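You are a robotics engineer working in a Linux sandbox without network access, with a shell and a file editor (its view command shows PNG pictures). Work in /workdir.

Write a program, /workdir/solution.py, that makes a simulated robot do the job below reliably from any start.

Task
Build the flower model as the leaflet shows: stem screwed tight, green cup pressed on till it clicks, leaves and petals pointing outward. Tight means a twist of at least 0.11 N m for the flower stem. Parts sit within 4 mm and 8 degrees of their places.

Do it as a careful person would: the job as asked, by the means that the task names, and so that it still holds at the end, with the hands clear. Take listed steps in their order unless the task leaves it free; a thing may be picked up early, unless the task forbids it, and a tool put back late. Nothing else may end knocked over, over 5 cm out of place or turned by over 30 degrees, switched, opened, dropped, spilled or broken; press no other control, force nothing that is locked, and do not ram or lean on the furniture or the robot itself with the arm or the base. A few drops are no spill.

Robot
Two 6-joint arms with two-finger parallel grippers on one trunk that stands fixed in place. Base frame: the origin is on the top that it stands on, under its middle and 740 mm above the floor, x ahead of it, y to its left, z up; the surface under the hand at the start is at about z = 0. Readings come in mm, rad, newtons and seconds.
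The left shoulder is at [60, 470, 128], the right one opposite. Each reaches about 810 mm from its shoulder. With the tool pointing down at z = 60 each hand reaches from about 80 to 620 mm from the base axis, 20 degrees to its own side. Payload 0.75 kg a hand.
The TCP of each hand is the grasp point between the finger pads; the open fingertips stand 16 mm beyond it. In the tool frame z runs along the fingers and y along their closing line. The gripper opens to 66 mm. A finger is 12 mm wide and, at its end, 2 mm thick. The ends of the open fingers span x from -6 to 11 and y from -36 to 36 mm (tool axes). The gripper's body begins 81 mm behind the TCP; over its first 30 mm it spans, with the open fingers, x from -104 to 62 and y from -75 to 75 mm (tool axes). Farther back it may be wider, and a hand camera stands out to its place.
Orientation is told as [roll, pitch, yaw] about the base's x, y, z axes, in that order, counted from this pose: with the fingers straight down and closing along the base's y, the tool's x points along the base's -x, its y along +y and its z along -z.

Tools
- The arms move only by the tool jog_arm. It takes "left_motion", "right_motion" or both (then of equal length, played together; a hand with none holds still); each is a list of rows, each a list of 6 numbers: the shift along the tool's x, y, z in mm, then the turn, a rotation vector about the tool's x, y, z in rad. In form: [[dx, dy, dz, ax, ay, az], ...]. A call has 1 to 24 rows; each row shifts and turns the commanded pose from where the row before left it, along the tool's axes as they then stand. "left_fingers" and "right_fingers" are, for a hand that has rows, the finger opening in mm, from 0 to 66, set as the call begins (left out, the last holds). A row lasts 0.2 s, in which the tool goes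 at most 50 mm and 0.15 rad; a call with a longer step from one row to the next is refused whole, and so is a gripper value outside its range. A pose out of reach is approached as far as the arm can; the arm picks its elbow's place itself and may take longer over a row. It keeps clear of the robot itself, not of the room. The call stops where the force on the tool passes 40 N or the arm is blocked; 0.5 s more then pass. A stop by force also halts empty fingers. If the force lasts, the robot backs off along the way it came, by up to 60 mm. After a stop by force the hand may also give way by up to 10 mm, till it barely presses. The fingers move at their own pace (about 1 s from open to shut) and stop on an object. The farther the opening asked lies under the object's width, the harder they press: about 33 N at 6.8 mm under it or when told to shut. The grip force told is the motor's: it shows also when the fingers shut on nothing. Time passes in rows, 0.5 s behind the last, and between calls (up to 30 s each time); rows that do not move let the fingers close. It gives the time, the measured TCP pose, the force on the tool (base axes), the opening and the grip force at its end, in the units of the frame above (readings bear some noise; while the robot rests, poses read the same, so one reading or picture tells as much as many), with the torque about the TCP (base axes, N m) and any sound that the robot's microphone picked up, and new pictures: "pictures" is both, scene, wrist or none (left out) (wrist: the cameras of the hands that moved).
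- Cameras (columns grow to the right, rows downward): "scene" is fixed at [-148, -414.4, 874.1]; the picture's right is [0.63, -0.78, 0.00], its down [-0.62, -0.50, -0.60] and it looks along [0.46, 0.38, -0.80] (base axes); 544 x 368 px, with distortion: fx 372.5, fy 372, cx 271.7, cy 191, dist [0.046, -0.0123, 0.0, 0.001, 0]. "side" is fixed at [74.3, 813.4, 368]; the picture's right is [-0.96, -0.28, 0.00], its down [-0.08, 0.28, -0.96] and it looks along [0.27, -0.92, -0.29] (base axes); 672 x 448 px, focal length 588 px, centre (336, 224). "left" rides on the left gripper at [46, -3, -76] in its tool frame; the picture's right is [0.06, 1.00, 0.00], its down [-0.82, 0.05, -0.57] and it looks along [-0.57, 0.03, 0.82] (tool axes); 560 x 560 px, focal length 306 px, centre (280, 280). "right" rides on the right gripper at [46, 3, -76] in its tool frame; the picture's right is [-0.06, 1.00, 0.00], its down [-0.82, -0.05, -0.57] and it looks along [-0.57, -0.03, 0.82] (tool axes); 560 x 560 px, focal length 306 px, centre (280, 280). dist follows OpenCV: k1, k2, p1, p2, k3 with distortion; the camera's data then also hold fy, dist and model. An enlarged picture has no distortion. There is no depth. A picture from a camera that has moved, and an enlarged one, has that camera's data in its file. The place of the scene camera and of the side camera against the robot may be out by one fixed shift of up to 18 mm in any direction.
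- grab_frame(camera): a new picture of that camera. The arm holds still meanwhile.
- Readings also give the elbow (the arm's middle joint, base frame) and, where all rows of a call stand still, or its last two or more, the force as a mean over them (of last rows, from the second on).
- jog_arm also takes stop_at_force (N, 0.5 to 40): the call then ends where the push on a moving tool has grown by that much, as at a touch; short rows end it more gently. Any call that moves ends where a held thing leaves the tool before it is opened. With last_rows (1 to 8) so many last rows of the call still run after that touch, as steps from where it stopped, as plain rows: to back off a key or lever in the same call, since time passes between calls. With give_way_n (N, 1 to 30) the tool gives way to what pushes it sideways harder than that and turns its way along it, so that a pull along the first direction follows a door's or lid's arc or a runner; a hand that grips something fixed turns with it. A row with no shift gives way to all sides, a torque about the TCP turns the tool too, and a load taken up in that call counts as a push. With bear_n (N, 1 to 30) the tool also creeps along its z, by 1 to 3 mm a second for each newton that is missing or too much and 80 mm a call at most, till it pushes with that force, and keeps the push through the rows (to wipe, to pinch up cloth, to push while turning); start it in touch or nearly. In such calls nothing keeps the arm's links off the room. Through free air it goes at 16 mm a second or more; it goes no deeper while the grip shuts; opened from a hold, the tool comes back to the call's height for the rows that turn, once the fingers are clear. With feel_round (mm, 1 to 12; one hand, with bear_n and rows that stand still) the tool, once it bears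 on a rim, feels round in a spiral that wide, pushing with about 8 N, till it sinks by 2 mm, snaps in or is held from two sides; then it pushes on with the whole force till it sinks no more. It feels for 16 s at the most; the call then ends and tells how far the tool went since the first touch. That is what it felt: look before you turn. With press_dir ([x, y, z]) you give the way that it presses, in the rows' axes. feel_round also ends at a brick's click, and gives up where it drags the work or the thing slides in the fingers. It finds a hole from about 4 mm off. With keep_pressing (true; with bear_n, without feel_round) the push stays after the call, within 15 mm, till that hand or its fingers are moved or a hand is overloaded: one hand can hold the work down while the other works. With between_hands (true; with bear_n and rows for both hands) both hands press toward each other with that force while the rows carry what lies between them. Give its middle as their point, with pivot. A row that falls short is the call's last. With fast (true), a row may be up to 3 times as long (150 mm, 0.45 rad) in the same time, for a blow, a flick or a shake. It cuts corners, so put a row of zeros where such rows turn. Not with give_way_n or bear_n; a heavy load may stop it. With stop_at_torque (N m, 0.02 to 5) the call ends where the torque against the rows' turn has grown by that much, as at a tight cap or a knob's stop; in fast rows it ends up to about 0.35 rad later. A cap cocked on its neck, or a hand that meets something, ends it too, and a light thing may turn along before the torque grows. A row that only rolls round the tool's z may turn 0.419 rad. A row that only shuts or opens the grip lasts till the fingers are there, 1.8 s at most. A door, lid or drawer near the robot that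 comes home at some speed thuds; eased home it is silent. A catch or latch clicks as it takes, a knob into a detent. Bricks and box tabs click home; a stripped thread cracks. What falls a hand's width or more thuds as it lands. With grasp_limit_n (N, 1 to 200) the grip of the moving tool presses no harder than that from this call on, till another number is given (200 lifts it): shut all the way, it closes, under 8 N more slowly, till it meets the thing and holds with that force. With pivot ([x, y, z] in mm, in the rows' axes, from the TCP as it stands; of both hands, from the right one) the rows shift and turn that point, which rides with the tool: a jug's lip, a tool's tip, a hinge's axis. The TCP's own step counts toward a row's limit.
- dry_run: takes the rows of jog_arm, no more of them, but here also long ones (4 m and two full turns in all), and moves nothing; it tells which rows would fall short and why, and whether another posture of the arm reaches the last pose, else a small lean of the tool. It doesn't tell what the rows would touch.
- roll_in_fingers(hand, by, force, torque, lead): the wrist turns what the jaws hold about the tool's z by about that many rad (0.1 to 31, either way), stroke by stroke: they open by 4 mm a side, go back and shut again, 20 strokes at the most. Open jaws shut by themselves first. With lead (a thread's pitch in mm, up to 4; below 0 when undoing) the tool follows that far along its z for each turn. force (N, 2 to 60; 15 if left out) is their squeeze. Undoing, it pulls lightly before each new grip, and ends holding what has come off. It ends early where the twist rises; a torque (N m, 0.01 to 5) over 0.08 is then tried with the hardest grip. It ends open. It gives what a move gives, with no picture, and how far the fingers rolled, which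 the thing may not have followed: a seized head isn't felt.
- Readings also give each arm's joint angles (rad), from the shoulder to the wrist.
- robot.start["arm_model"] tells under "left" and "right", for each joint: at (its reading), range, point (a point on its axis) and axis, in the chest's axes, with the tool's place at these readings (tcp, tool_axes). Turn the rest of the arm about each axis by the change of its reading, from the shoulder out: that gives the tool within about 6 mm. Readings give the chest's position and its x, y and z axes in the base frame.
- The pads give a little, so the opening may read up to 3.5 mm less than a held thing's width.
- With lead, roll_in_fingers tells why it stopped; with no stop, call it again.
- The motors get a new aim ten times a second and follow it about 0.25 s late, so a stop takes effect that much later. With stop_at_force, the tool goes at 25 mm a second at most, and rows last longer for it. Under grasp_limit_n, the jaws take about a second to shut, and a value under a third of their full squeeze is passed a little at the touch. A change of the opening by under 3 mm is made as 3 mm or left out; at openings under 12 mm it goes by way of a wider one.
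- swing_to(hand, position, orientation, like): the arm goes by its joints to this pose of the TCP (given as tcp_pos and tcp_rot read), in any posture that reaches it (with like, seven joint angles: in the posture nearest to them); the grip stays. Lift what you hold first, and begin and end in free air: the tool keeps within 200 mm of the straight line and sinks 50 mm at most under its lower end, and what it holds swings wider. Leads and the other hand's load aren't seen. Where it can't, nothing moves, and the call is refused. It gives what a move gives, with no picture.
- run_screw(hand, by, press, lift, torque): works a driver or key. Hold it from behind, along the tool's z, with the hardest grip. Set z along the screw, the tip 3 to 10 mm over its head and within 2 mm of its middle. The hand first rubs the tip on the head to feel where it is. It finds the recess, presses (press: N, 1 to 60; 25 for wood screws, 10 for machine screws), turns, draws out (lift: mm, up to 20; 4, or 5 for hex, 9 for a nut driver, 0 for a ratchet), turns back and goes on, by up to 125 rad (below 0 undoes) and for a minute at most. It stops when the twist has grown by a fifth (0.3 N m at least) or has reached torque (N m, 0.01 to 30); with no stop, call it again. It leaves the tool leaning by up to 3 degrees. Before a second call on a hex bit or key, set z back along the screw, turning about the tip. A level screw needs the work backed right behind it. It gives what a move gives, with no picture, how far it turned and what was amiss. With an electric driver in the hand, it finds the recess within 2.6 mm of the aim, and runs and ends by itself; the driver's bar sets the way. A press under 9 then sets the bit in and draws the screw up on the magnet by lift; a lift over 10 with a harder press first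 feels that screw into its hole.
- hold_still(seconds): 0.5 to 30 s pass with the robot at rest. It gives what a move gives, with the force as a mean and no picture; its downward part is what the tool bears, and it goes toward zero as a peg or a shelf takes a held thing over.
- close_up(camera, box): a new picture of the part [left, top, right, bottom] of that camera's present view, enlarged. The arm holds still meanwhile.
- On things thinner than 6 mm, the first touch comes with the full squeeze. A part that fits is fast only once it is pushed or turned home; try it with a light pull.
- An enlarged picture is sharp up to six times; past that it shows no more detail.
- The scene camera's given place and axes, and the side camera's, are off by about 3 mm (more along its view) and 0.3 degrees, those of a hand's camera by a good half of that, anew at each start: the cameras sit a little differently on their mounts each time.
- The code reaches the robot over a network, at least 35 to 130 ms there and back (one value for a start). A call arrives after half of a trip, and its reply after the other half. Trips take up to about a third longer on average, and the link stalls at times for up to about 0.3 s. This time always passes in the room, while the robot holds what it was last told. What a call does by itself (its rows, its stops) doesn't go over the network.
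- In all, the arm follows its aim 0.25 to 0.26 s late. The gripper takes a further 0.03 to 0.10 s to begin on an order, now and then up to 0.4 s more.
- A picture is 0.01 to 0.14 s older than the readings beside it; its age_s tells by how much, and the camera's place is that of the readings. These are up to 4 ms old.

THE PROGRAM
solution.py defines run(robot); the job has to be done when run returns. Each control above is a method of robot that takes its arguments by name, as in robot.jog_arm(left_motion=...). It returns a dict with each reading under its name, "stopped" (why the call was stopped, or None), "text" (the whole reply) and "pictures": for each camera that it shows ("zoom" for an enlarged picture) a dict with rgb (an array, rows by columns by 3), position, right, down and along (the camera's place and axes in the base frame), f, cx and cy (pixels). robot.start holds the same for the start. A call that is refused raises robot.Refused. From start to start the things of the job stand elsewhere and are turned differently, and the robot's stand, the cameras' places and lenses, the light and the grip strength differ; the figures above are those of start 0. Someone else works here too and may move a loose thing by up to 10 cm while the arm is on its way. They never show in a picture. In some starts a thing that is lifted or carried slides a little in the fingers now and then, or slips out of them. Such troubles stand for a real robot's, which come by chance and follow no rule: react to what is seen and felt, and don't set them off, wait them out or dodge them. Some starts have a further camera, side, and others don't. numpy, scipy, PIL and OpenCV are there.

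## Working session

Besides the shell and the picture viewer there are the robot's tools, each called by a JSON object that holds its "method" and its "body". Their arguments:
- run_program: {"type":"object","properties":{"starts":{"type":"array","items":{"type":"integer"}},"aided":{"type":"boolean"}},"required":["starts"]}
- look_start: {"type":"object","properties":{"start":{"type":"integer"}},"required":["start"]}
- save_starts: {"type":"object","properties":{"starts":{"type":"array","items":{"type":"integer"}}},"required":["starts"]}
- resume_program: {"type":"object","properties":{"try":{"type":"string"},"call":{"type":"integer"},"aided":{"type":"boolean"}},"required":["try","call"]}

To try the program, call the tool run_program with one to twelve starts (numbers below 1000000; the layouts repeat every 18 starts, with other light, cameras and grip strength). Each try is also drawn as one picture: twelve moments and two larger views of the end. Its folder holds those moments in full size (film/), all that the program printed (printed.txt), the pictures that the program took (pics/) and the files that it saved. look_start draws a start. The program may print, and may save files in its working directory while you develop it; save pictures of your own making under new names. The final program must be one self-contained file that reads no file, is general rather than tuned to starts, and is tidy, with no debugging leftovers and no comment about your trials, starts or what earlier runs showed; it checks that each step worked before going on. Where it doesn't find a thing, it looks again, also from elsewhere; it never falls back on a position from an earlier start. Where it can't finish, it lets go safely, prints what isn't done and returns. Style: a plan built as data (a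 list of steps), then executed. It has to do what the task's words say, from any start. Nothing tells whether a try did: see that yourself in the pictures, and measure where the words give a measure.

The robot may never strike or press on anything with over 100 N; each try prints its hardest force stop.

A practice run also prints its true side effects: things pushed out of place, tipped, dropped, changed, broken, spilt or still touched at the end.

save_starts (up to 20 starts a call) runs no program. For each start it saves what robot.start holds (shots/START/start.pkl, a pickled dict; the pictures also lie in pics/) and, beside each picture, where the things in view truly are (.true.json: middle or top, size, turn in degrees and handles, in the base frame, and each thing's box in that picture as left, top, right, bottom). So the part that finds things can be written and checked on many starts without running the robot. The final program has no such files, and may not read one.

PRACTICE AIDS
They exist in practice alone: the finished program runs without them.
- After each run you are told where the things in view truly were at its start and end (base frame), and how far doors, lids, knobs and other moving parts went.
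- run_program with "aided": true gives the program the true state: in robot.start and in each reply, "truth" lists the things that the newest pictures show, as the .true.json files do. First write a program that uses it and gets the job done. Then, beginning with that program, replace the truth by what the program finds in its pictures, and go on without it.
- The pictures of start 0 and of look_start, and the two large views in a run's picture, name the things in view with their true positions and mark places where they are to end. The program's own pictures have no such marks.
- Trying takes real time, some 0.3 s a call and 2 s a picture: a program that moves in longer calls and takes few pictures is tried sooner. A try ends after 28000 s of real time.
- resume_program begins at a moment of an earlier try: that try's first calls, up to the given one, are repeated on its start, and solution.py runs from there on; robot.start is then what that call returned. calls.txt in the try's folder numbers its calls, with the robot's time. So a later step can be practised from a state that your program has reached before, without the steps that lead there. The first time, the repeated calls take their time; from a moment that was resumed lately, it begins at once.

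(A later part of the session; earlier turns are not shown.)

{"method": "run_program", "body": {"starts": [130,131,132,133,134,135,136,137,138,139]}}

```text
start 130: the program ran to its end; ended at 976 s after 739 calls; force stops 0; side effects: none; picture: runs/085_start130/film.png
truly, at the start (base frame, mm): flower model base middle [323.0, -3.0, 26.0], turned -19.0 degrees; model petal middle [203.0, 331.0, 6.0], turned -112.0 degrees; model petal middle [345.0, 284.0, 35.0], turned -90.0 degrees; model petal middle [467.0, 305.0, 15.0], turned 155.0 degrees; model petal middle [300.0, 164.0, 35.0], turned -90.0 degrees; model petal middle [390.0, 164.0, 35.0], turned -90.0 degrees; model leaf middle [460.0, -340.0, 41.0], turned -90.0 degrees; model leaf middle [395.0, -340.0, 41.0], turned -90.0 degrees; model stamen middle [253.0, -195.0, 44.0], turned -90.0 degrees; model stamen middle [253.0, -237.0, 44.0], turned -90.0 degrees; model stamen middle [253.0, -279.0, 44.0], turned -90.0 degrees; model stamen middle [253.0, -321.0, 44.0], turned -90.0 degrees; model stamen middle [253.0, -363.0, 44.0], turned -90.0 degrees; model pistil middle [295.0, -384.0, 47.0], turned -88.0 degrees; flower stem middle [305.0, -230.0, 67.0], turned -90.0 degrees; sepal cup middle [400.0, -195.0, 34.0], turned -90.0 degrees
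truly, at the end (base frame, mm): flower model base middle [322.0, -3.0, 26.0], turned -19.0 degrees; model petal middle [353.0, 83.0, 185.0], turned 70.0 degrees; model petal middle [246.0, -56.0, 183.0], turned -146.0 degrees; model petal middle [249.0, 53.0, 185.0], turned 142.0 degrees; model petal middle [414.0, -6.0, 185.0], turned -2.0 degrees; model petal middle [347.0, -92.0, 184.0], turned -74.0 degrees; model leaf middle [237.0, -4.0, 50.0], turned -179.0 degrees; model leaf middle [389.0, -57.0, 50.0], turned -39.0 degrees; model stamen middle [350.0, 16.0, 195.0], turned -148.0 degrees; model stamen middle [311.0, -36.0, 194.0], turned -79.0 degrees; model stamen middle [288.0, -3.0, 194.0], turned -106.0 degrees; model stamen middle [349.0, -25.0, 194.0], turned -26.0 degrees; model stamen middle [312.0, 29.0, 194.0], turned 108.0 degrees; model pistil middle [322.0, -4.0, 213.0], turned -16.0 degrees; flower stem middle [322.0, -3.0, 91.0], turned -98.0 degrees; sepal cup middle [315.0, -3.0, 163.0], turned -92.0 degrees
The flower is built.

start 131: the program ran to its end; ended at 984 s after 756 calls; force stops 0; side effects: none; picture: runs/085_start131/film.png
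truly, at the start (base frame, mm): flower model base middle [311.0, 26.0, 26.0], turned 9.0 degrees; model petal middle [180.0, 285.0, 8.0], turned 2.0 degrees; model petal middle [342.0, 288.0, 35.0], turned -90.0 degrees; model petal middle [482.0, 376.0, 4.0], turned 173.0 degrees; model petal middle [296.0, 168.0, 35.0], turned -90.0 degrees; model petal middle [386.0, 168.0, 35.0], turned -90.0 degrees; model leaf middle [478.0, -401.0, 7.0], turned 84.0 degrees; model leaf middle [389.0, -336.0, 41.0], turned -90.0 degrees; model stamen middle [248.0, -191.0, 44.0], turned -90.0 degrees; model stamen middle [248.0, -233.0, 44.0], turned -90.0 degrees; model stamen middle [247.0, -275.0, 44.0], turned -90.0 degrees; model stamen middle [247.0, -317.0, 44.0], turned -90.0 degrees; model stamen middle [247.0, -359.0, 44.0], turned -90.0 degrees; model pistil middle [188.0, -254.0, 47.0], turned -133.0 degrees; flower stem middle [300.0, -226.0, 67.0], turned -90.0 degrees; sepal cup middle [394.0, -191.0, 34.0], turned -90.0 degrees
truly, at the end (base frame, mm): flower model base middle [311.0, 26.0, 26.0], turned 9.0 degrees; model petal middle [376.0, -40.0, 184.0], turned -45.0 degrees; model petal middle [269.0, -57.0, 184.0], turned -117.0 degrees; model petal middle [296.0, 116.0, 185.0], turned 99.0 degrees; model petal middle [393.0, 67.0, 185.0], turned 27.0 degrees; model petal middle [220.0, 40.0, 184.0], turned 171.0 degrees; model leaf middle [395.0, 9.0, 50.0], turned -11.0 degrees; model leaf middle [236.0, -16.0, 50.0], turned -151.0 degrees; model stamen middle [326.0, 55.0, 194.0], turned -120.0 degrees; model stamen middle [344.0, 20.0, 194.0], turned 69.0 degrees; model stamen middle [281.0, 9.0, 194.0], turned -74.0 degrees; model stamen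 middle [316.0, -8.0, 194.0], turned -52.0 degrees; model stamen middle [287.0, 49.0, 194.0], turned 165.0 degrees; model pistil middle [311.0, 25.0, 213.0], turned -70.0 degrees; flower stem middle [311.0, 26.0, 91.0], turned -73.0 degrees; sepal cup middle [304.0, 22.0, 163.0], turned -63.0 degrees
The flower is built.

start 132: the program ran to its end; ended at 963 s after 728 calls; force stops 0; side effects: none; picture: runs/085_start132/film.png
truly, at the start (base frame, mm): flower model base middle [224.0, 14.0, 26.0], turned 87.0 degrees; model petal middle [20.0, 270.0, 4.0], turned -89.0 degrees; model petal middle [228.0, 347.0, 13.0], turned -110.0 degrees; model petal middle [378.0, 303.0, 35.0], turned -90.0 degrees; model petal middle [249.0, 183.0, 35.0], turned -90.0 degrees; model petal middle [339.0, 183.0, 35.0], turned -90.0 degrees; model leaf middle [409.0, -322.0, 41.0], turned -90.0 degrees; model leaf middle [344.0, -322.0, 41.0], turned -90.0 degrees; model stamen middle [202.0, -176.0, 44.0], turned -90.0 degrees; model stamen middle [202.0, -218.0, 44.0], turned -90.0 degrees; model stamen middle [202.0, -260.0, 44.0], turned -90.0 degrees; model stamen middle [202.0, -302.0, 44.0], turned -90.0 degrees; model stamen middle [202.0, -344.0, 44.0], turned -90.0 degrees; model pistil middle [146.0, -268.0, 47.0], turned 33.0 degrees; flower stem middle [254.0, -211.0, 67.0], turned -90.0 degrees; sepal cup middle [348.0, -176.0, 34.0], turned -90.0 degrees
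truly, at the end (base frame, mm): flower model base middle [223.0, 14.0, 26.0], turned 87.0 degrees; model petal middle [296.0, -45.0, 183.0], turned -38.0 degrees; model petal middle [191.0, -74.0, 182.0], turned -110.0 degrees; model petal middle [300.0, 64.0, 186.0], turned 34.0 degrees; model petal middle [198.0, 101.0, 187.0], turned 106.0 degrees; model petal middle [131.0, 16.0, 184.0], turned 178.0 degrees; model leaf middle [248.0, -68.0, 50.0], turned -73.0 degrees; model leaf middle [257.0, 92.0, 50.0], turned 67.0 degrees; model stamen middle [257.0, 10.0, 194.0], turned -54.0 degrees; model stamen middle [235.0, 43.0, 195.0], turned -79.0 degrees; model stamen middle [197.0, 33.0, 195.0], turned -159.0 degrees; model stamen middle [195.0, -7.0, 194.0], turned -148.0 degrees; model stamen middle [232.0, -21.0, 193.0], turned -106.0 degrees; model pistil middle [223.0, 11.0, 213.0], turned 101.0 degrees; flower stem middle [223.0, 14.0, 91.0], turned -60.0 degrees; sepal cup middle [217.0, 9.0, 163.0], turned -56.0 degrees
The flower is built.

start 133: the program ran to its end; ended at 1341 s after 1052 calls; force stops 0; side effects: none; picture: runs/085_start133/film.png
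truly, at the start (base frame, mm): flower model base middle [271.0, -22.0, 26.0], turned -19.0 degrees; model petal middle [194.0, 219.0, 8.0], turned -5.0 degrees; model petal middle [345.0, 284.0, 35.0], turned -90.0 degrees; model petal middle [496.0, 319.0, 5.0], turned 106.0 degrees; model petal middle [300.0, 164.0, 35.0], turned -90.0 degrees; model petal middle [390.0, 164.0, 35.0], turned -90.0 degrees; model leaf middle [460.0, -340.0, 41.0], turned -90.0 degrees; model leaf middle [395.0, -340.0, 41.0], turned -90.0 degrees; model stamen middle [253.0, -195.0, 44.0], turned -90.0 degrees; model stamen middle [253.0, -237.0, 44.0], turned -90.0 degrees; model stamen middle [253.0, -279.0, 44.0], turned -90.0 degrees; model stamen middle [253.0, -321.0, 44.0], turned -90.0 degrees; model stamen middle [253.0, -363.0, 44.0], turned -90.0 degrees; model pistil middle [220.0, -485.0, 11.0], turned -174.0 degrees; flower stem middle [305.0, -230.0, 67.0], turned -90.0 degrees; sepal cup middle [400.0, -195.0, 34.0], turned -90.0 degrees
truly, at the end (base frame, mm): flower model base middle [271.0, -22.0, 26.0], turned -20.0 degrees; model petal middle [293.0, -114.0, 180.0], turned -76.0 degrees; model petal middle [193.0, -74.0, 180.0], turned -148.0 degrees; model petal middle [362.0, -31.0, 186.0], turned -4.0 degrees; model petal middle [199.0, 34.0, 186.0], turned 140.0 degrees; model petal middle [304.0, 61.0, 191.0], turned 68.0 degrees; model leaf middle [186.0, -21.0, 50.0], turned 180.0 degrees; model leaf middle [337.0, -77.0, 50.0], turned -40.0 degrees; model stamen middle [257.0, -57.0, 192.0], turned -121.0 degrees; model stamen middle [236.0, -23.0, 194.0], turned -95.0 degrees; model stamen middle [299.0, -8.0, 196.0], turned -101.0 degrees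; model stamen middle [296.0, -47.0, 194.0], turned -24.0 degrees; model stamen middle [261.0, 7.0, 196.0], turned -31.0 degrees; model pistil middle [269.0, -27.0, 214.0], turned 53.0 degrees; flower stem middle [271.0, -22.0, 91.0], turned -91.0 degrees; sepal cup middle [263.0, -23.0, 163.0], turned -94.0 degrees
put in leaf 2: the leaf sits wrongly in the fingers
set the cup on the stem: the right arm was stopped: stopped in row 9 (right hand): the held thing left the tool; the commanded pose is now the measured one
put in petal 4: the left arm was stopped: stopped in row 10 (left hand): the held thing left the tool; the commanded pose is now the measured one
put in stamen 5: the stamen does not find its hole
The flower is built.

start 134: the program ran to its end; ended at 1100 s after 803 calls; force stops 0; side effects: none; picture: runs/085_start134/film.png
truly, at the start (base frame, mm): flower model base middle [338.0, 14.0, 26.0], turned -179.0 degrees; model petal middle [244.0, 300.0, 35.0], turned -90.0 degrees; model petal middle [199.0, 155.0, 8.0], turned -4.0 degrees; model petal middle [493.0, 365.0, 4.0], turned 142.0 degrees; model petal middle [284.0, 180.0, 35.0], turned -90.0 degrees; model petal middle [374.0, 180.0, 35.0], turned -90.0 degrees; model leaf middle [444.0, -324.0, 41.0], turned -90.0 degrees; model leaf middle [379.0, -324.0, 41.0], turned -90.0 degrees; model stamen middle [237.0, -179.0, 44.0], turned -90.0 degrees; model stamen middle [237.0, -221.0, 44.0], turned -90.0 degrees; model stamen middle [237.0, -263.0, 44.0], turned -90.0 degrees; model stamen middle [237.0, -305.0, 44.0], turned -90.0 degrees; model stamen middle [237.0, -347.0, 44.0], turned -90.0 degrees; model pistil middle [199.0, -183.0, 47.0],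 turned 52.0 degrees; flower stem middle [289.0, -214.0, 67.0], turned -90.0 degrees; sepal cup middle [384.0, -179.0, 34.0], turned -90.0 degrees
truly, at the end (base frame, mm): flower model base middle [338.0, 14.0, 26.0], turned -179.0 degrees; model petal middle [251.0, -18.0, 183.0], turned -160.0 degrees; model petal middle [340.0, -79.0, 182.0], turned -88.0 degrees; model petal middle [426.0, -13.0, 184.0], turned -16.0 degrees; model petal middle [282.0, 86.0, 186.0], turned 128.0 degrees; model petal middle [390.0, 89.0, 187.0], turned 56.0 degrees; model leaf middle [257.0, 42.0, 50.0], turned 161.0 degrees; model leaf middle [418.0, 44.0, 50.0], turned 21.0 degrees; model stamen middle [319.0, -16.0, 193.0], turned -91.0 degrees; model stamen middle [336.0, 47.0, 195.0], turned -92.0 degrees; model stamen middle [305.0, 22.0, 194.0], turned -151.0 degrees; model stamen middle [359.0, -15.0, 194.0], turned -36.0 degrees; model stamen middle [370.0, 24.0, 195.0], turned -157.0 degrees; model pistil middle [338.0, 12.0, 213.0], turned 73.0 degrees; flower stem middle [338.0, 14.0, 91.0], turned -97.0 degrees; sepal cup middle [334.0, 7.0, 163.0], turned -34.0 degrees
put in petal 2: the petal is not where it was
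put in petal 3: the petal sits wrongly in the fingers
put in stamen 1: the stamen cannot be taken as planned
The flower is built.

start 135: the program ran to its end; ended at 1000 s after 797 calls; force stops 0; side effects: none; picture: runs/085_start135/film.png
truly, at the start (base frame, mm): flower model base middle [290.0, 113.0, 26.0], turned -91.0 degrees; model petal middle [223.0, 445.0, 7.0], turned -146.0 degrees; model petal middle [345.0, 384.0, 35.0], turned -90.0 degrees; model petal middle [430.0, 384.0, 35.0], turned -90.0 degrees; model petal middle [300.0, 264.0, 35.0], turned -90.0 degrees; model petal middle [390.0, 264.0, 35.0], turned -90.0 degrees; model leaf middle [460.0, -240.0, 41.0], turned -90.0 degrees; model leaf middle [188.0, -304.0, 3.0], turned -67.0 degrees; model stamen middle [253.0, -95.0, 44.0], turned -90.0 degrees; model stamen middle [253.0, -137.0, 44.0], turned -90.0 degrees; model stamen middle [253.0, -179.0, 44.0], turned -90.0 degrees; model stamen middle [253.0, -221.0, 44.0], turned -90.0 degrees; model stamen middle [253.0, -263.0, 44.0], turned -90.0 degrees; model pistil middle [331.0, -290.0, 47.0], turned 173.0 degrees; flower stem middle [305.0, -130.0, 67.0], turned -90.0 degrees; sepal cup middle [400.0, -95.0, 34.0], turned -90.0 degrees
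truly, at the end (base frame, mm): flower model base middle [290.0, 113.0, 26.0], turned -91.0 degrees; model petal middle [316.0, 201.0, 187.0], turned 73.0 degrees; model petal middle [215.0, 57.0, 182.0], turned -143.0 degrees; model petal middle [381.0, 114.0, 186.0], turned 1.0 degrees; model petal middle [214.0, 166.0, 184.0], turned 145.0 degrees; model petal middle [319.0, 25.0, 183.0], turned -71.0 degrees; model leaf middle [260.0, 33.0, 50.0], turned -111.0 degrees; model leaf middle [261.0, 194.0, 50.0], turned 109.0 degrees; model stamen middle [316.0, 133.0, 195.0], turned -171.0 degrees; model stamen middle [278.0, 144.0, 195.0], turned -101.0 degrees; model stamen middle [317.0, 93.0, 195.0], turned -166.0 degrees; model stamen middle [279.0, 80.0, 194.0], turned -110.0 degrees; model stamen middle [255.0, 111.0, 194.0], turned -176.0 degrees; model pistil middle [288.0, 112.0, 213.0], turned 103.0 degrees; flower stem middle [290.0, 113.0, 91.0], turned -91.0 degrees; sepal cup middle [282.0, 113.0, 163.0], turned -89.0 degrees
put in petal 2: the petal is not where it was
The flower is built.

start 136: the program ran to its end; ended at 1062 s after 804 calls; force stops 0; side effects: none; picture: runs/085_start136/film.png
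truly, at the start (base frame, mm): flower model base middle [363.0, 15.0, 26.0], turned -19.0 degrees; model petal middle [107.0, 178.0, 4.0], turned -91.0 degrees; model petal middle [345.0, 284.0, 35.0], turned -90.0 degrees; model petal middle [497.0, 357.0, 4.0], turned 118.0 degrees; model petal middle [300.0, 164.0, 35.0], turned -90.0 degrees; model petal middle [390.0, 164.0, 35.0], turned -90.0 degrees; model leaf middle [460.0, -340.0, 41.0], turned -90.0 degrees; model leaf middle [395.0, -340.0, 41.0], turned -90.0 degrees; model stamen middle [253.0, -195.0, 44.0], turned -90.0 degrees; model stamen middle [253.0, -237.0, 44.0], turned -90.0 degrees; model stamen middle [253.0, -279.0, 44.0], turned -90.0 degrees; model stamen middle [253.0, -321.0, 44.0], turned -90.0 degrees; model stamen middle [253.0, -363.0, 44.0], turned -90.0 degrees; model pistil middle [101.0, -333.0, 11.0], turned -88.0 degrees; flower stem middle [305.0, -230.0, 67.0], turned -90.0 degrees; sepal cup middle [400.0, -195.0, 34.0], turned -90.0 degrees
truly, at the end (base frame, mm): flower model base middle [360.0, 15.0, 26.0], turned -22.0 degrees; model petal middle [379.0, -76.0, 183.0], turned -77.0 degrees; model petal middle [281.0, -33.0, 182.0], turned -149.0 degrees; model petal middle [451.0, 5.0, 186.0], turned -5.0 degrees; model petal middle [291.0, 75.0, 184.0], turned 139.0 degrees; model petal middle [396.0, 98.0, 187.0], turned 67.0 degrees; model leaf middle [275.0, 17.0, 50.0], turned 178.0 degrees; model leaf middle [424.0, -43.0, 50.0], turned -42.0 degrees; model stamen middle [389.0, 31.0, 195.0], turned -150.0 degrees; model stamen middle [352.0, 47.0, 195.0], turned -106.0 degrees; model stamen middle [326.0, 17.0, 194.0], turned -141.0 degrees; model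 stamen middle [385.0, -9.0, 194.0], turned -53.0 degrees; model stamen middle [346.0, -17.0, 194.0], turned -53.0 degrees; model pistil middle [359.0, 13.0, 213.0], turned 170.0 degrees; flower stem middle [360.0, 15.0, 91.0], turned -95.0 degrees; sepal cup middle [353.0, 15.0, 163.0], turned -95.0 degrees
put in stamen 1: the fingers do not get round the stamen
The flower is built.

start 137: the program ran to its end; ended at 997 s after 744 calls; force stops 0; side effects: none; picture: runs/085_start137/film.png
truly, at the start (base frame, mm): flower model base middle [258.0, 7.0, 26.0], turned 142.0 degrees; model petal middle [213.0, 323.0, 10.0], turned -83.0 degrees; model petal middle [320.0, 287.0, 35.0], turned -89.0 degrees; model petal middle [440.0, 357.0, 8.0], turned -52.0 degrees; model petal middle [277.0, 166.0, 35.0], turned -89.0 degrees; model petal middle [367.0, 168.0, 35.0], turned -89.0 degrees; model leaf middle [446.0, -335.0, 41.0], turned -89.0 degrees; model leaf middle [381.0, -336.0, 41.0], turned -89.0 degrees; model stamen middle [237.0, -193.0, 44.0], turned -89.0 degrees; model stamen middle [238.0, -235.0, 44.0], turned -89.0 degrees; model stamen middle [238.0, -277.0, 44.0], turned -89.0 degrees; model stamen middle [239.0, -319.0, 44.0], turned -89.0 degrees; model stamen middle [240.0, -361.0, 44.0], turned -89.0 degrees; model pistil middle [185.0, -251.0, 47.0], turned 131.0 degrees; flower stem middle [289.0, -228.0, 67.0], turned -89.0 degrees; sepal cup middle [383.0, -191.0, 34.0], turned -89.0 degrees
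truly, at the end (base frame, mm): flower model base middle [258.0, 6.0, 26.0], turned 142.0 degrees; model petal middle [347.0, 32.0, 185.0], turned 17.0 degrees; model petal middle [202.0, -67.0, 183.0], turned -128.0 degrees; model petal middle [311.0, -70.0, 184.0], turned -55.0 degrees; model petal middle [260.0, 98.0, 185.0], turned 88.0 degrees; model petal middle [171.0, 36.0, 184.0], turned 160.0 degrees; model leaf middle [340.0, -21.0, 50.0], turned -18.0 degrees; model leaf middle [213.0, 79.0, 50.0], turned 122.0 degrees; model stamen middle [279.0, 32.0, 195.0], turned 71.0 degrees; model stamen middle [257.0, -28.0, 194.0], turned -61.0 degrees; model stamen middle [290.0, -6.0, 194.0], turned 17.0 degrees; model stamen middle [239.0, 34.0, 194.0], turned 79.0 degrees; model stamen middle [226.0, -4.0, 194.0], turned -88.0 degrees; model pistil middle [258.0, 5.0, 213.0], turned 159.0 degrees; flower stem middle [258.0, 6.0, 91.0], turned -81.0 degrees; sepal cup middle [251.0, 4.0, 163.0], turned -74.0 degrees
The flower is built.

start 138: the program ran to its end; ended at 1001 s after 774 calls; force stops 0; side effects: none; picture: runs/085_start138/film.png
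truly, at the start (base frame, mm): flower model base middle [205.0, 15.0, 26.0], turned -87.0 degrees; model petal middle [210.0, 334.0, 35.0], turned -90.0 degrees; model petal middle [295.0, 334.0, 35.0], turned -90.0 degrees; model petal middle [448.0, 409.0, 4.0], turned 122.0 degrees; model petal middle [250.0, 214.0, 35.0], turned -90.0 degrees; model petal middle [340.0, 214.0, 35.0], turned -90.0 degrees; model leaf middle [410.0, -290.0, 41.0], turned -90.0 degrees; model leaf middle [345.0, -290.0, 41.0], turned -90.0 degrees; model stamen middle [203.0, -145.0, 44.0], turned -90.0 degrees; model stamen middle [203.0, -187.0, 44.0], turned -90.0 degrees; model stamen middle [203.0, -229.0, 44.0], turned -90.0 degrees; model stamen middle [203.0, -271.0, 44.0], turned -90.0 degrees; model stamen middle [203.0, -313.0, 44.0], turned -90.0 degrees; model pistil middle [221.0, -446.0, 11.0], turned 5.0 degrees; flower stem middle [255.0, -180.0, 67.0], turned -90.0 degrees; sepal cup middle [350.0, -145.0, 34.0], turned -90.0 degrees
truly, at the end (base frame, mm): flower model base middle [205.0, 15.0, 26.0], turned -87.0 degrees; model petal middle [133.0, -43.0, 183.0], turned -142.0 degrees; model petal middle [128.0, 65.0, 184.0], turned 146.0 degrees; model petal middle [237.0, -72.0, 184.0], turned -70.0 degrees; model petal middle [297.0, 18.0, 185.0], turned 3.0 degrees; model petal middle [229.0, 103.0, 185.0], turned 74.0 degrees; model leaf middle [179.0, -67.0, 50.0], turned -107.0 degrees; model leaf middle [172.0, 94.0, 50.0], turned 113.0 degrees; model stamen middle [195.0, -18.0, 194.0], turned -63.0 degrees; model stamen middle [233.0, -4.0, 194.0], turned 10.0 degrees; model stamen middle [231.0, 35.0, 195.0], turned -95.0 degrees; model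 stamen middle [193.0, 46.0, 194.0], turned -86.0 degrees; model stamen middle [170.0, 13.0, 194.0], turned -164.0 degrees; model pistil middle [205.0, 14.0, 213.0], turned -119.0 degrees; flower stem middle [205.0, 15.0, 91.0], turned -82.0 degrees; sepal cup middle [197.0, 14.0, 163.0], turned -88.0 degrees
The flower is built.

start 139: the program ran to its end; ended at 1067 s after 777 calls; force stops 0; side effects: none; picture: runs/085_start139/film.png
truly, at the start (base frame, mm): flower model base middle [269.0, 67.0, 26.0], turned -57.0 degrees; model petal middle [128.0, 280.0, 4.0], turned -149.0 degrees; model petal middle [274.0, 429.0, 15.0], turned -137.0 degrees; model petal middle [489.0, 372.0, 8.0], turned 178.0 degrees; model petal middle [291.0, 245.0, 35.0], turned -89.0 degrees; model petal middle [381.0, 247.0, 35.0], turned -89.0 degrees; model leaf middle [459.0, -257.0, 41.0], turned -89.0 degrees; model leaf middle [394.0, -258.0, 41.0], turned -89.0 degrees; model stamen middle [249.0, -114.0, 44.0], turned -89.0 degrees; model stamen middle [250.0, -156.0, 44.0], turned -89.0 degrees; model stamen middle [251.0, -198.0, 44.0], turned -89.0 degrees; model stamen middle [251.0, -240.0, 44.0], turned -89.0 degrees; model stamen middle [252.0, -282.0, 44.0], turned -89.0 degrees; model pistil middle [196.0, -65.0, 47.0], turned -143.0 degrees; flower stem middle [302.0, -149.0, 67.0], turned -89.0 degrees; sepal cup middle [396.0, -112.0, 34.0], turned -89.0 degrees
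truly, at the end (base frame, mm): flower model base middle [269.0, 66.0, 26.0], turned -57.0 degrees; model petal middle [341.0, 8.0, 184.0], turned -39.0 degrees; model petal middle [236.0, -21.0, 183.0], turned -111.0 degrees; model petal middle [244.0, 155.0, 185.0], turned 105.0 degrees; model petal middle [177.0, 70.0, 184.0], turned 177.0 degrees; model petal middle [346.0, 116.0, 185.0], turned 33.0 degrees; model leaf middle [288.0, -17.0, 50.0], turned -77.0 degrees; model leaf middle [200.0, 118.0, 50.0], turned 143.0 degrees; model stamen middle [277.0, 32.0, 194.0], turned -109.0 degrees; model stamen middle [280.0, 97.0, 195.0], turned 159.0 degrees; model stamen middle [240.0, 47.0, 194.0], turned -58.0 degrees; model stamen middle [242.0, 87.0, 194.0], turned 113.0 degrees; model stamen middle [302.0, 64.0, 194.0], turned -146.0 degrees; model pistil middle [269.0, 65.0, 213.0], turned -127.0 degrees; flower stem middle [269.0, 66.0, 91.0], turned -90.0 degrees; sepal cup middle [262.0, 62.0, 163.0], turned -57.0 degrees
The flower is built.
```

```bash
cd /workdir && cat dev/m_cup.py dev/m_final.py dev/sum.sh | head -80; ls runs/085_start133 | head -30; grep -n "SEATED\|height\|SCREWED" runs/085_start133/trace.txt | head -80
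```

```text
exec(open('/workdir/dev/vis.py').read())
S=cup_shape(CUP);views=[]
def multi(P,S,T0,yaws,reach=12):
    best=None
    for a in yaws:
        for dx in((0,0),(10,0),(-10,0),(0,10),(0,-10)):
            T=shift(*dx,0)@T0@turn(Z,a*DEG)
            r=fit([P],S,T,reach,belief(T,15,0.08))
            if best is None or r.score>best.score: best=r
            if best.score>0.7: return best
    return best
for f in ['003_start0/pics/023','003_start0/pics/025','003_start0/pics/028','003_start0/pics/030','005_start0/pics/017']:
    P=pic(f'/workdir/runs/{f}_zoom.png');t=time.time()
    r=multi(P,S,shift(407,-195,45),[0,5,-5]);print(f,r.score,r.seen,r.pose[:3,3],rotvec(r.pose)/DEG,time.time()-t)
    views.append([P,r.pose])
p=shapefit(cup_shape,CUP,[k for k in CUP if k!='rs'],views)
S=cup_shape(p);mont([draw(P,[(S,T)]) for P,T in views[:3]],'/workdir/v/a.png',3,540)
import glob,re,sys,collections
res=collections.defaultdict(list)
for f in sorted(glob.glob('/workdir/runs/0[3-9]*/trace.txt')):
    kind=None;L=None;bs=[]
    def fin():
        global L,bs
        if L is not None and bs:
            # split: second push begins where forces restart 3,3,3,4.. ; use tail
            fs=[b[0] for b in bs];seq=[3,3,3,4,5,6,7]
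            best=None
            for k in range(len(bs)+1):
                tail=fs[k:]
                if tail==seq[:len(tail)] and (k>0 and (L+bs[k-1][1]<({'cup':7.5,'stem':8.5}.get(kind,10.5))+0.15)):
                    best=k;break
            if best is not None:
                h=L+bs[best-1][1]+(bs[-1][1] if best<len(bs) else 0)
                res[kind].append((round(h,1),len(bs)-best,f.split('/')[-2]))
        L=None;bs=[]
    for l in open(f):
        w=l.split();b=re.findall(r'\[([^\]]*)\]',l)
        if len(w)<2: continue
        if w[1]=='TAKE': fin();kind=w[2]
        elif w[1]=='lower': L=float(b[0].split()[2]);bs=[]
        elif w[1]=='bear':
            if L is not None: bs.append((int(w[2]),float(b[1].split()[2])))
        elif w[1] in('SEATED','fit','SETBACK'): fin()
for k,v in res.items():
    v.sort(reverse=True);print(k,len(v),[(a,b) for a,b,c in v[:14]],'min',v[-1][0])
#!/bin/bash
# sum.sh run : compact summary
R=/workdir/runs/$1
grep -E "TAKE|SETBACK|SEATED|SCREWED|STATE|over " $R/trace.txt | awk '/ over /{n++;next} /SEATED/{printf "%s pokes %d\n",$0,n;n=0;next} /STATE setback/{next} {print}' | sed 's/  */ /g' | cut -c1-${2:-110}
grep -E "heard|stopped in|out of reach" $R/calls.log | sed 's/ {.*gap [0-9. ]*|//' | cut -c1-200 | head -12
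calls.log
calls.txt
ex0092.pkl
ex0096.pkl
ex0239.pkl
ex0244.pkl
ex0275.pkl
ex0282.pkl
ex0285.pkl
ex0306.pkl
ex0311.pkl
ex0342.pkl
ex0362.pkl
ex0365.pkl
ex0411.pkl
ex0416.pkl
ex0453.pkl
ex0458.pkl
ex0460.pkl
ex0462.pkl
ex0488.pkl
ex0493.pkl
ex0525.pkl
ex0541.pkl
ex0546.pkl
ex0575.pkl
ex0578.pkl
ex0594.pkl
ex0600.pkl
ex0628.pkl
70:111    height True slid 0.6 4.9
72:115 SEATED stem [-0.2 -0.9  4.9  0.2 -0.1  0.5]
115:227 SCREWED 2 [-2.   0.2 -0.7] [  0.6   0.3 138.2]
139:259    height True slid 0.5 -0.2
141:263 SEATED leaf [ 0.4 -0.  -0.6  0.6  3.4  0.2]
182:324    height True slid 0.1 -0.4
184:328 SEATED leaf [-0.1 -0.3 -0.5  0.1  4.2 -0. ]
214:377    height True slid -0.1 5.1
216:381 SEATED cup [-0.2 -0.9  4.9  1.3 -0.7  0.2]
253:434    height True slid 0.3 -0.1
255:438 SEATED petal [ 0.8 -0.8 -0.2  0.4  3.2 -0.4]
287:471    height True slid 0.1 -0.4
289:475 SEATED petal [ 2.   0.1 -0.7  0.2  0.5 -0.2]
311:507    height True slid -0.1 -0.6
313:511 SEATED petal [ 1.1  0.6 -0.   0.1  4.5 -0. ]
347:557    height True slid -0.1 -1.1
349:561 SEATED petal [ 1.1  0.5 -0.4  0.1  4.   0.4]
375:610    height True slid -0.2 -2.2
378:614 SEATED petal [ 2.4  0.4 -2.1 -0.   6.3  0.1]
406:669    height True slid -0.3 0.8
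408:673 SEATED pistil [-2.9  0.2  0.6  0.4  3.9  0.3]
432:704    height True slid 0.4 1.7
434:708 SEATED stamen [ 0.6 -0.3  0.3  0.9 -0.7  1.9]
456:734    height True slid 0.6 1.5
458:738 SEATED stamen [-1.1 -0.2  0.9  0.1 -0.6  0.9]
481:765    height True slid 0.0 -0.6
483:769 SEATED stamen [-2.7 -0.6 -0.4  1.9 -2.5  0.7]
506:799    height True slid 0.4 0.6
508:803 SEATED stamen [-1.  -0.2  0.9 -0.  -1.  -0.2]
551:843    height False slid 2.5 11.5
572:867    height False slid 2.6 11.2
602:899    height False slid 2.6 11.0
639:938    height True slid 2.5 10.2
660:960    height True slid 2.5 10.3
678:981    height True slid 2.4 9.7
708:1013    height False slid 0.7 12.4
723:1028    height True slid 1.0 -1.1
725:1032 SEATED stamen [ 0.1 -0.5  1.6 -0.2  0.2 -0.8]
729:1035 SEATED leaf [ 0.4 -0.6  1.   0.   4.1 -0.1]
731:1036 SEATED leaf [ 0.4 -0.3  0.8 -0.   4.2  0. ]
734:1039 SEATED petal [ 0.2 -1.   1.7 -1.4  4.9  0.2]
736:1040 SEATED petal [0.6 0.8 0.2 0.  3.3 0.2]
738:1041 SEATED stamen [-0.9 -1.2  2.6  0.5 -0.1  0. ]
740:1042 SEATED stamen [-0.6 -1.1  2.7  0.4 -0.2 -4.5]
742:1043 SEATED pistil [0.8 1.5 1.5 0.1 0.  0.6]
744:1044 SEATED stamen [-0.5  0.7 -0.4 -0.5 -1.2 -2.3]
746:1045 SEATED stamen [-1.5  0.3  0.5  0.1 -0.6 -0.6]
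748:1046 SEATED stamen [-0.6 -1.   0.2  0.6 -0.3  0.6]
750:1047 SEATED petal [0.8 0.3 0.8 0.7 4.  0.1]
752:1048 SEATED petal [-0.1 -0.5  0.5 -0.6  3.3 -0.4]
754:1049 SEATED petal [0.9 0.9 0.5 0.2 3.6 0.3]
```

View /workdir/runs/085_start133/film.png

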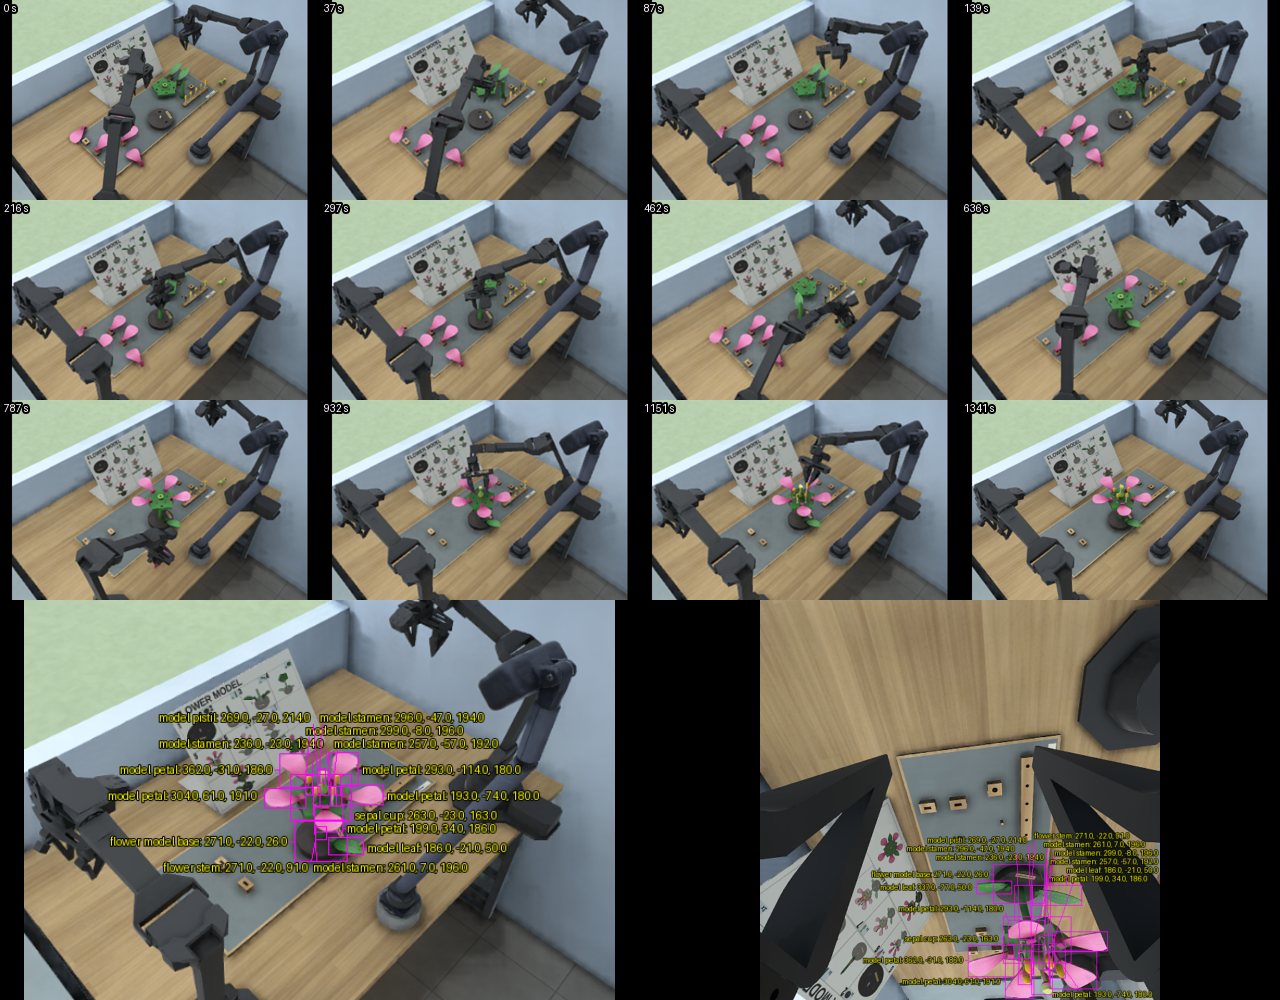

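```bash
cd /workdir && sed -n 500,760p runs/085_start133/trace.txt | grep -v " bear " | cut -c1-170 | head -120
```

```text
794    lower [-0.2  0.8 14.1] [3.7, 13.5, 6.5] 11.8
799    height True slid 0.4 0.6
803  fit spot stamen 0.81 222 [239.3 -20.8 174.8] tilt 2.1 d [-1.  -0.2  0.9] [-0.  -1.  -0.2]
803 SEATED stamen [-1.  -0.2  0.9 -0.  -1.  -0.2]
803 STATE put in stamen 4
807  fit spot stamen 1.00 165 [ 254.7 -194.    23.7] tilt 0.3 d [ 0.   1.2 -0.5] [-0.2 -0.3  1.1]
810  fit spot stamen 0.86 188 [ 254.4 -193.7   23.5] tilt 0.3 d [-0.3  0.3 -0.2] [0.3 0.4 0. ]
814 TAKE stamen right cost 0.7 lean 15 off [-7.4  0.1 54.2] gap 11.8
816  fit in_fingers stamen 0.60 140 [ 255.4 -193.    42.4] tilt 0.9 d [-0.7 -0.7  0. ] [-0.8  0.8  0. ]
816  fit in_fingers stamen 0.60 140 [ 255.2 -193.    42.9] tilt 1.2 d [ 3.7 -8.6  1.3] [-11.4  -4.9   0.8]
816  fit in_fingers stamen 0.78 88 [ 257.3 -197.2   36.7] tilt 5.7 d [-2.6  1.9 -0.1] [4.8 4.5 0. ]
816 EXAMINED 0 0.6 140 [-0.7 -0.7  0.  -0.8  0.8  0. ] False
816 view 1.09 [0. 0. 0.]
819  fit spot cup 0.90 90 [274.1 -22.6 173.9] tilt 1.8 d [-0.2  0.4 -0.1] [-0.1 -0.7  0.2]
821  fit in_fingers stamen 0.54 135 [260.2 -54.3 198.1] tilt 1.3 d [-0.6 -0.6  0. ] [-0.6  0.7  0. ]
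821  fit in_fingers stamen 0.58 114 [260.2 -54.8 191.2] tilt 1.1 d [ 0.3 -2.6 -1.1] [-1.1  0.9 -0.1]
821  fit in_fingers stamen 0.78 123 [263.1 -60.8 197.3] tilt 8.0 d [-0.2  2.8 -1. ] [ 3.   0.3 -0.6]
821  fit in_fingers stamen 0.81 94 [261.8 -58.7 192.7] tilt 4.5 d [-1.3  2.5  0.3] [ 5.4  3.  -1.7]
821 EXAMINED 0 0.78 123 [ 4.6 -5.5 -0.7 -7.3 -5.7 -0.5] False
823  fit in_fingers stamen 0.51 134 [ 214.4 -153.3  238.5] tilt 1.7 d [-0.5 -0.5  0. ] [-0.6  0.7  0. ]
823  fit in_fingers stamen 0.52 137 [ 214.4 -153.3  238.6] tilt 1.7 d [-0.5 -0.5  0.1] [-0.7  0.8  0.1]
823  fit in_fingers stamen 0.53 140 [ 214.4 -153.3  239.4] tilt 1.5 d [-0.6 -0.5  0.9] [-0.7  0.6  1.1]
823  fit in_fingers stamen 0.58 114 [ 214.4 -153.7  231.3] tilt 1.6 d [ 0.4 -2.5 -1.4] [-0.7  0.7  0.2]
823  fit in_fingers stamen 0.76 106 [ 215.4 -164.3  236.4] tilt 11.9 d [-0.5 -2.  -2.9] [-2.4  0.7 -0.4]
823  fit in_fingers stamen 0.77 108 [ 215.2 -159.3  232.3] tilt 5.7 d [-1.5  0.8 -0.7] [3.3 3.1 0.9]
823  fit in_fingers stamen 0.77 97 [ 216.5 -164.7  235.6] tilt 12.4 d [-9.6 15.9  3. ] [21.9 13.5 -0.8]
823 EXAMINED 0 0.77 108 [ 2.4 -6.  -6.  -7.1 -2.8  0.7] False
825  fit in_fingers stamen 0.54 135 [ 171.9 -232.4  257.9] tilt 1.3 d [-0.4 -0.5  0. ] [-0.6  0.6  0. ]
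825  fit in_fingers stamen 0.58 114 [ 172.  -232.8  250.8] tilt 1.2 d [ 0.6 -2.5 -1.3] [-0.6  0.6  0.3]
825  fit in_fingers stamen 0.80 122 [ 173.7 -240.1  255.7] tilt 8.8 d [-0.8  1.5 -2.5] [ 1.5  1.1 -1.7]
825 EXAMINED 1 0.8 122 [ 4.1 -7.1 -2.  -8.8 -5.1 -1.7] True
829 over 1.2 [ 0.5 -1.1 16.1]
830    lower [-0.8  0.9 13. ] [1.8, 1.7, 3.4] 11.8
843    height False slid 2.5 11.5
845 view 1.23 [0. 0. 0.]
847  fit spot cup 0.91 94 [274.5 -22.6 173.7] tilt 2.1 d [ 0.4  0.  -0.3] [ 0.2  0.  -0. ]
849  fit in_fingers stamen 0.80 138 [262.9 -54.  199.4] tilt 2.1 d [ 0.1  0.  -0. ] [-0.  0.  0.]
849  fit in_fingers stamen 0.90 96 [261.5 -52.  194.7] tilt 3.8 d [-0.6 -1.   0.6] [1.3 2.  0.5]
849 EXAMINED 0 0.8 138 [ 0.1  0.  -0.  -0.   0.   0. ] True
853 over 1.2 [ 0.5  0.8 17.9]
854    lower [-2.3  0.4 11.7] [0.4, -0.9, 4.4] 11.8
867    height False slid 2.6 11.2
869 view 1.23 [0. 0. 0.]
871  fit spot cup 0.91 95 [273.6 -22.7 173.6] tilt 2.6 d [-0.8 -0.1 -0.2] [ 0.2 -0.8 -0.3]
873  fit in_fingers stamen 0.76 138 [261.9 -52.  199.9] tilt 3.2 d [0.  0.1 0. ] [-0. -0.  0.]
873  fit in_fingers stamen 0.80 110 [260.1 -47.7 200.4] tilt 7.8 d [-3.3  3.3  0.4] [4.2 3.9 1.3]
873  fit in_fingers stamen 0.85 113 [261.  -50.4 195.4] tilt 3.8 d [-0.2 -1.3  0.9] [0.7 1.4 0.8]
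873 EXAMINED 0 0.76 138 [ 0.   0.1  0.  -0.  -0.   0. ] True
877 over 2.4 [-0.3  0.5 17.2]
878    lower [-0.4 -0.5 11.8] [2.1, 2.2, 6.1] 11.8
899    height False slid 2.6 11.0
901 view 1.23 [0. 0. 0.]
903  fit spot cup 0.92 95 [274.2 -23.1 173.6] tilt 3.4 d [ 0.5 -0.4 -0. ] [1.  0.5 0.3]
905  fit in_fingers stamen 0.75 139 [263.6 -53.4 196.7] tilt 3.5 d [-0.1  0.   0. ] [ 0. -0.  0.]
905  fit in_fingers stamen 0.80 98 [260.3 -51.  197.1] tilt 6.7 d [-4.   1.   0.4] [ 1.2  4.8 -0.2]
905  fit in_fingers stamen 0.85 90 [265.9 -55.2 191.8] tilt 4.1 d [ 4.1 -3.3  0.6] [-1.5 -3.5  0.7]
905 EXAMINED 0 0.75 139 [-0.1  0.   0.   0.  -0.   0. ] True
909 over 3.6 [-0.7  0.1 17.9]
910    lower [-1.1 -0.6 11.6] [-0.2, -0.8, 1.4] 11.8
938    height True slid 2.5 10.2
940 SETBACK the stamen does not find its hole
940 STATE setback
940 view 1.23 [0. 0. 0.]
942  fit spot cup 0.85 98 [273.4 -23.  173.9] tilt 3.8 d [-0.7  0.1  0.2] [-0.1 -1.3 -0.8]
944  fit in_fingers stamen 0.80 140 [259.9 -52.9 199.4] tilt 3.9 d [-0.1  0.1  0.1] [-0.1 -0.   0. ]
944  fit in_fingers stamen 0.87 111 [258.  -49.4 199.7] tilt 7.5 d [-3.1  2.7  0.3] [ 3.   3.6 -0.8]
944 EXAMINED 0 0.8 140 [-0.1  0.1  0.1 -0.1 -0.   0. ] True
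948 over 1.2 [ 1.2 -0.1 15.7]
949    lower [ 0.7  1.  12.7] [1.2, 0.9, 4.3] 11.8
960    height True slid 2.5 10.3
962 view 1.23 [0. 0. 0.]
964  fit spot cup 0.95 96 [273.3 -22.9 174.1] tilt 4.0 d [-0.1  0.1  0.3] [ 0.1 -0.2 -0.1]
966  fit in_fingers stamen 0.74 141 [258.1 -53.6 198.8] tilt 3.9 d [-0.   0.   0.1] [-0. -0.  0.]
966  fit in_fingers stamen 0.77 126 [259.1 -53.4 201.8] tilt 4.9 d [-2.7 -1.5  3.1] [-2.1  3.8 -0.4]
966 EXAMINED 0 0.74 141 [-0.   0.   0.1 -0.  -0.   0. ] True
970 over 1.2 [ 0.3 -0.1 17.2]
971    lower [ 1.4  1.1 14.2] [4.9, 6.9, 3.6] 11.8
981    height True slid 2.4 9.7
983 view 1.24 [0. 0. 0.]
985  fit spot cup 0.92 95 [273.5 -23.  174. ] tilt 4.0 d [ 0.2 -0.1  0. ] [-0.  -0.1 -0.1]
987  fit in_fingers stamen 0.61 141 [259.7 -54.1 197.8] tilt 3.9 d [-0.1  0.1 -0. ] [-0.1 -0.  -0. ]
987  fit in_fingers stamen 0.77 128 [257.9 -42.5 200.2] tilt 18.4 d [-1.1  2.1  0.1] [3.3 1.7 0.3]
987  fit in_fingers stamen 0.82 112 [256.1 -48.9 200.2] tilt 9.8 d [-1.5  6.1  2.3] [7.5 1.7 0.4]
987 EXAMINED 0 0.82 112 [-5.4  3.7  2.3  4.6  6.5  2.7] True
991 over 2.4 [-0.6 -0.1 16.7]
992    lower [ 0.1  1.  12.9] [0.8, 1.7, 5.0] 11.8
1013    height False slid 0.7 12.4
1015 view 1.14 [0. 0. 0.]
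1017  fit spot cup 0.94 91 [273.8 -23.2 174. ] tilt 3.9 d [ 0.4 -0.2  0. ] [0.6 1.3 0.4]
1019  fit in_fingers stamen 0.56 124 [261.4 -54.4 199. ] tilt 4.4 d [-0.1  0.1  0.1] [ 0.3 -0.   0. ]
1019  fit in_fingers stamen 0.66 137 [262.3 -48.3 200.5] tilt 12.5 d [-1.6  6.2  1.2] [8.1 2.3 0.3]
1019  fit in_fingers stamen 0.67 137 [262.4 -48.3 199.7] tilt 12.7 d [-1.6  6.2  0.3] [8.3 2.3 0.6]
1019  fit in_fingers stamen 0.70 126 [262.5 -48.1 197.6] tilt 13.4 d [-0.9  4.5  3.9] [9.1 2.2 0.8]
1019  fit in_fingers stamen 0.71 126 [262.6 -48.  197. ] tilt 13.5 d [ 3.5 -3.2  3. ] [-1.3 -3.7  0.5]
1019 EXAMINED 0 0.68 136 [-1.6  6.2  0.4  8.3  2.4 -1.4] True
1023 over 3.6 [-1.3  1.  19.5]
1024    lower [ 1.4  0.6 12.4] [4.2, 9.2, 5.2] 11.8
1028    height True slid 1.0 -1.1
1032  fit spot stamen 0.84 201 [260.9 -55.2 173.2] tilt 3.7 d [ 0.1 -0.5  1.6] [-0.2  0.2 -0.8]
1032 SEATED stamen [ 0.1 -0.5  1.6 -0.2  0.2 -0.8]
1032 STATE put in stamen 5
1034  fit spot stalk 0.71 225 [274.8 -21.5  31.1] tilt 0.3 d [-1.   0.8 -1.4] [ 0.  -0.3 -0.3]
1035  fit spot leaf 0.99 277 [305.  -48.3  32. ] tilt 4.2 d [-0.2 -0.6  1.7] [-0.6  0.7 -0.3]
1035 SEATED leaf [ 0.4 -0.6  1.   0.   4.1 -0.1]
1036  fit spot leaf 0.92 278 [234.4 -20.6  32.1] tilt 3.9 d [ 0.4 -0.   1.3] [-0.1  0.   0.1]
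1036 SEATED leaf [ 0.4 -0.3  0.8 -0.   4.2  0. ]
1038  fit spot cup 0.68 146 [273.8 -24.2 173.1] tilt 3.7 d [-1.1 -2.4  0.7] [0.2 0.3 0.4]
1039  fit spot petal 0.89 262 [285.  -74.1 171.5] tilt 8.1 d [-0.8 -0.1  1.9] [-1.8  1.7  0.6]
1039 SEATED petal [ 0.2 -1.   1.7 -1.4  4.9  0.2]
1040  fit spot petal 0.91 259 [292.6  23.8 176.3] tilt 0.5 d [-0.5  0.3  0.7] [-0.1 -0.7 -0.2]
1040 SEATED petal [0.6 0.8 0.2 0.  3.3 0.2]
1041  fit spot stamen 0.74 223 [238.9 -22.9 174.7] tilt 4.3 d [ 0.2 -1.1  1.7] [0.5 0.9 0.2]
1041 SEATED stamen [-0.9 -1.2  2.6  0.5 -0.1  0. ]
1042  fit spot stamen 0.77 212 [259.9 -56.5 173.1] tilt 4.2 d [-0.8 -0.7  1.1] [ 0.7 -0.3 -3.7]
1042 SEATED stamen [-0.6 -1.1  2.7  0.4 -0.2 -4.5]
1043  fit spot pistil 0.86 216 [272.3 -26.3 188.5] tilt 3.7 d [3.6 1.3 1.1] [-0.3 -3.8  0.3]
1043 SEATED pistil [0.8 1.5 1.5 0.1 0.  0.6]
1044  fit spot stamen 0.67 197 [298.9 -46.2 171.4] tilt 4.9 d [ 2.2  1.3 -0.1] [-2.5  1.2 -3. ]
1044 SEATED stamen [-0.5  0.7 -0.4 -0.5 -1.2 -2.3]
1045  fit spot stamen 0.78 209 [264.7   7.7 175. ] tilt 4.4 d [-0.4  0.5 -0.4] [ 0.  -0.  -1.5]
```

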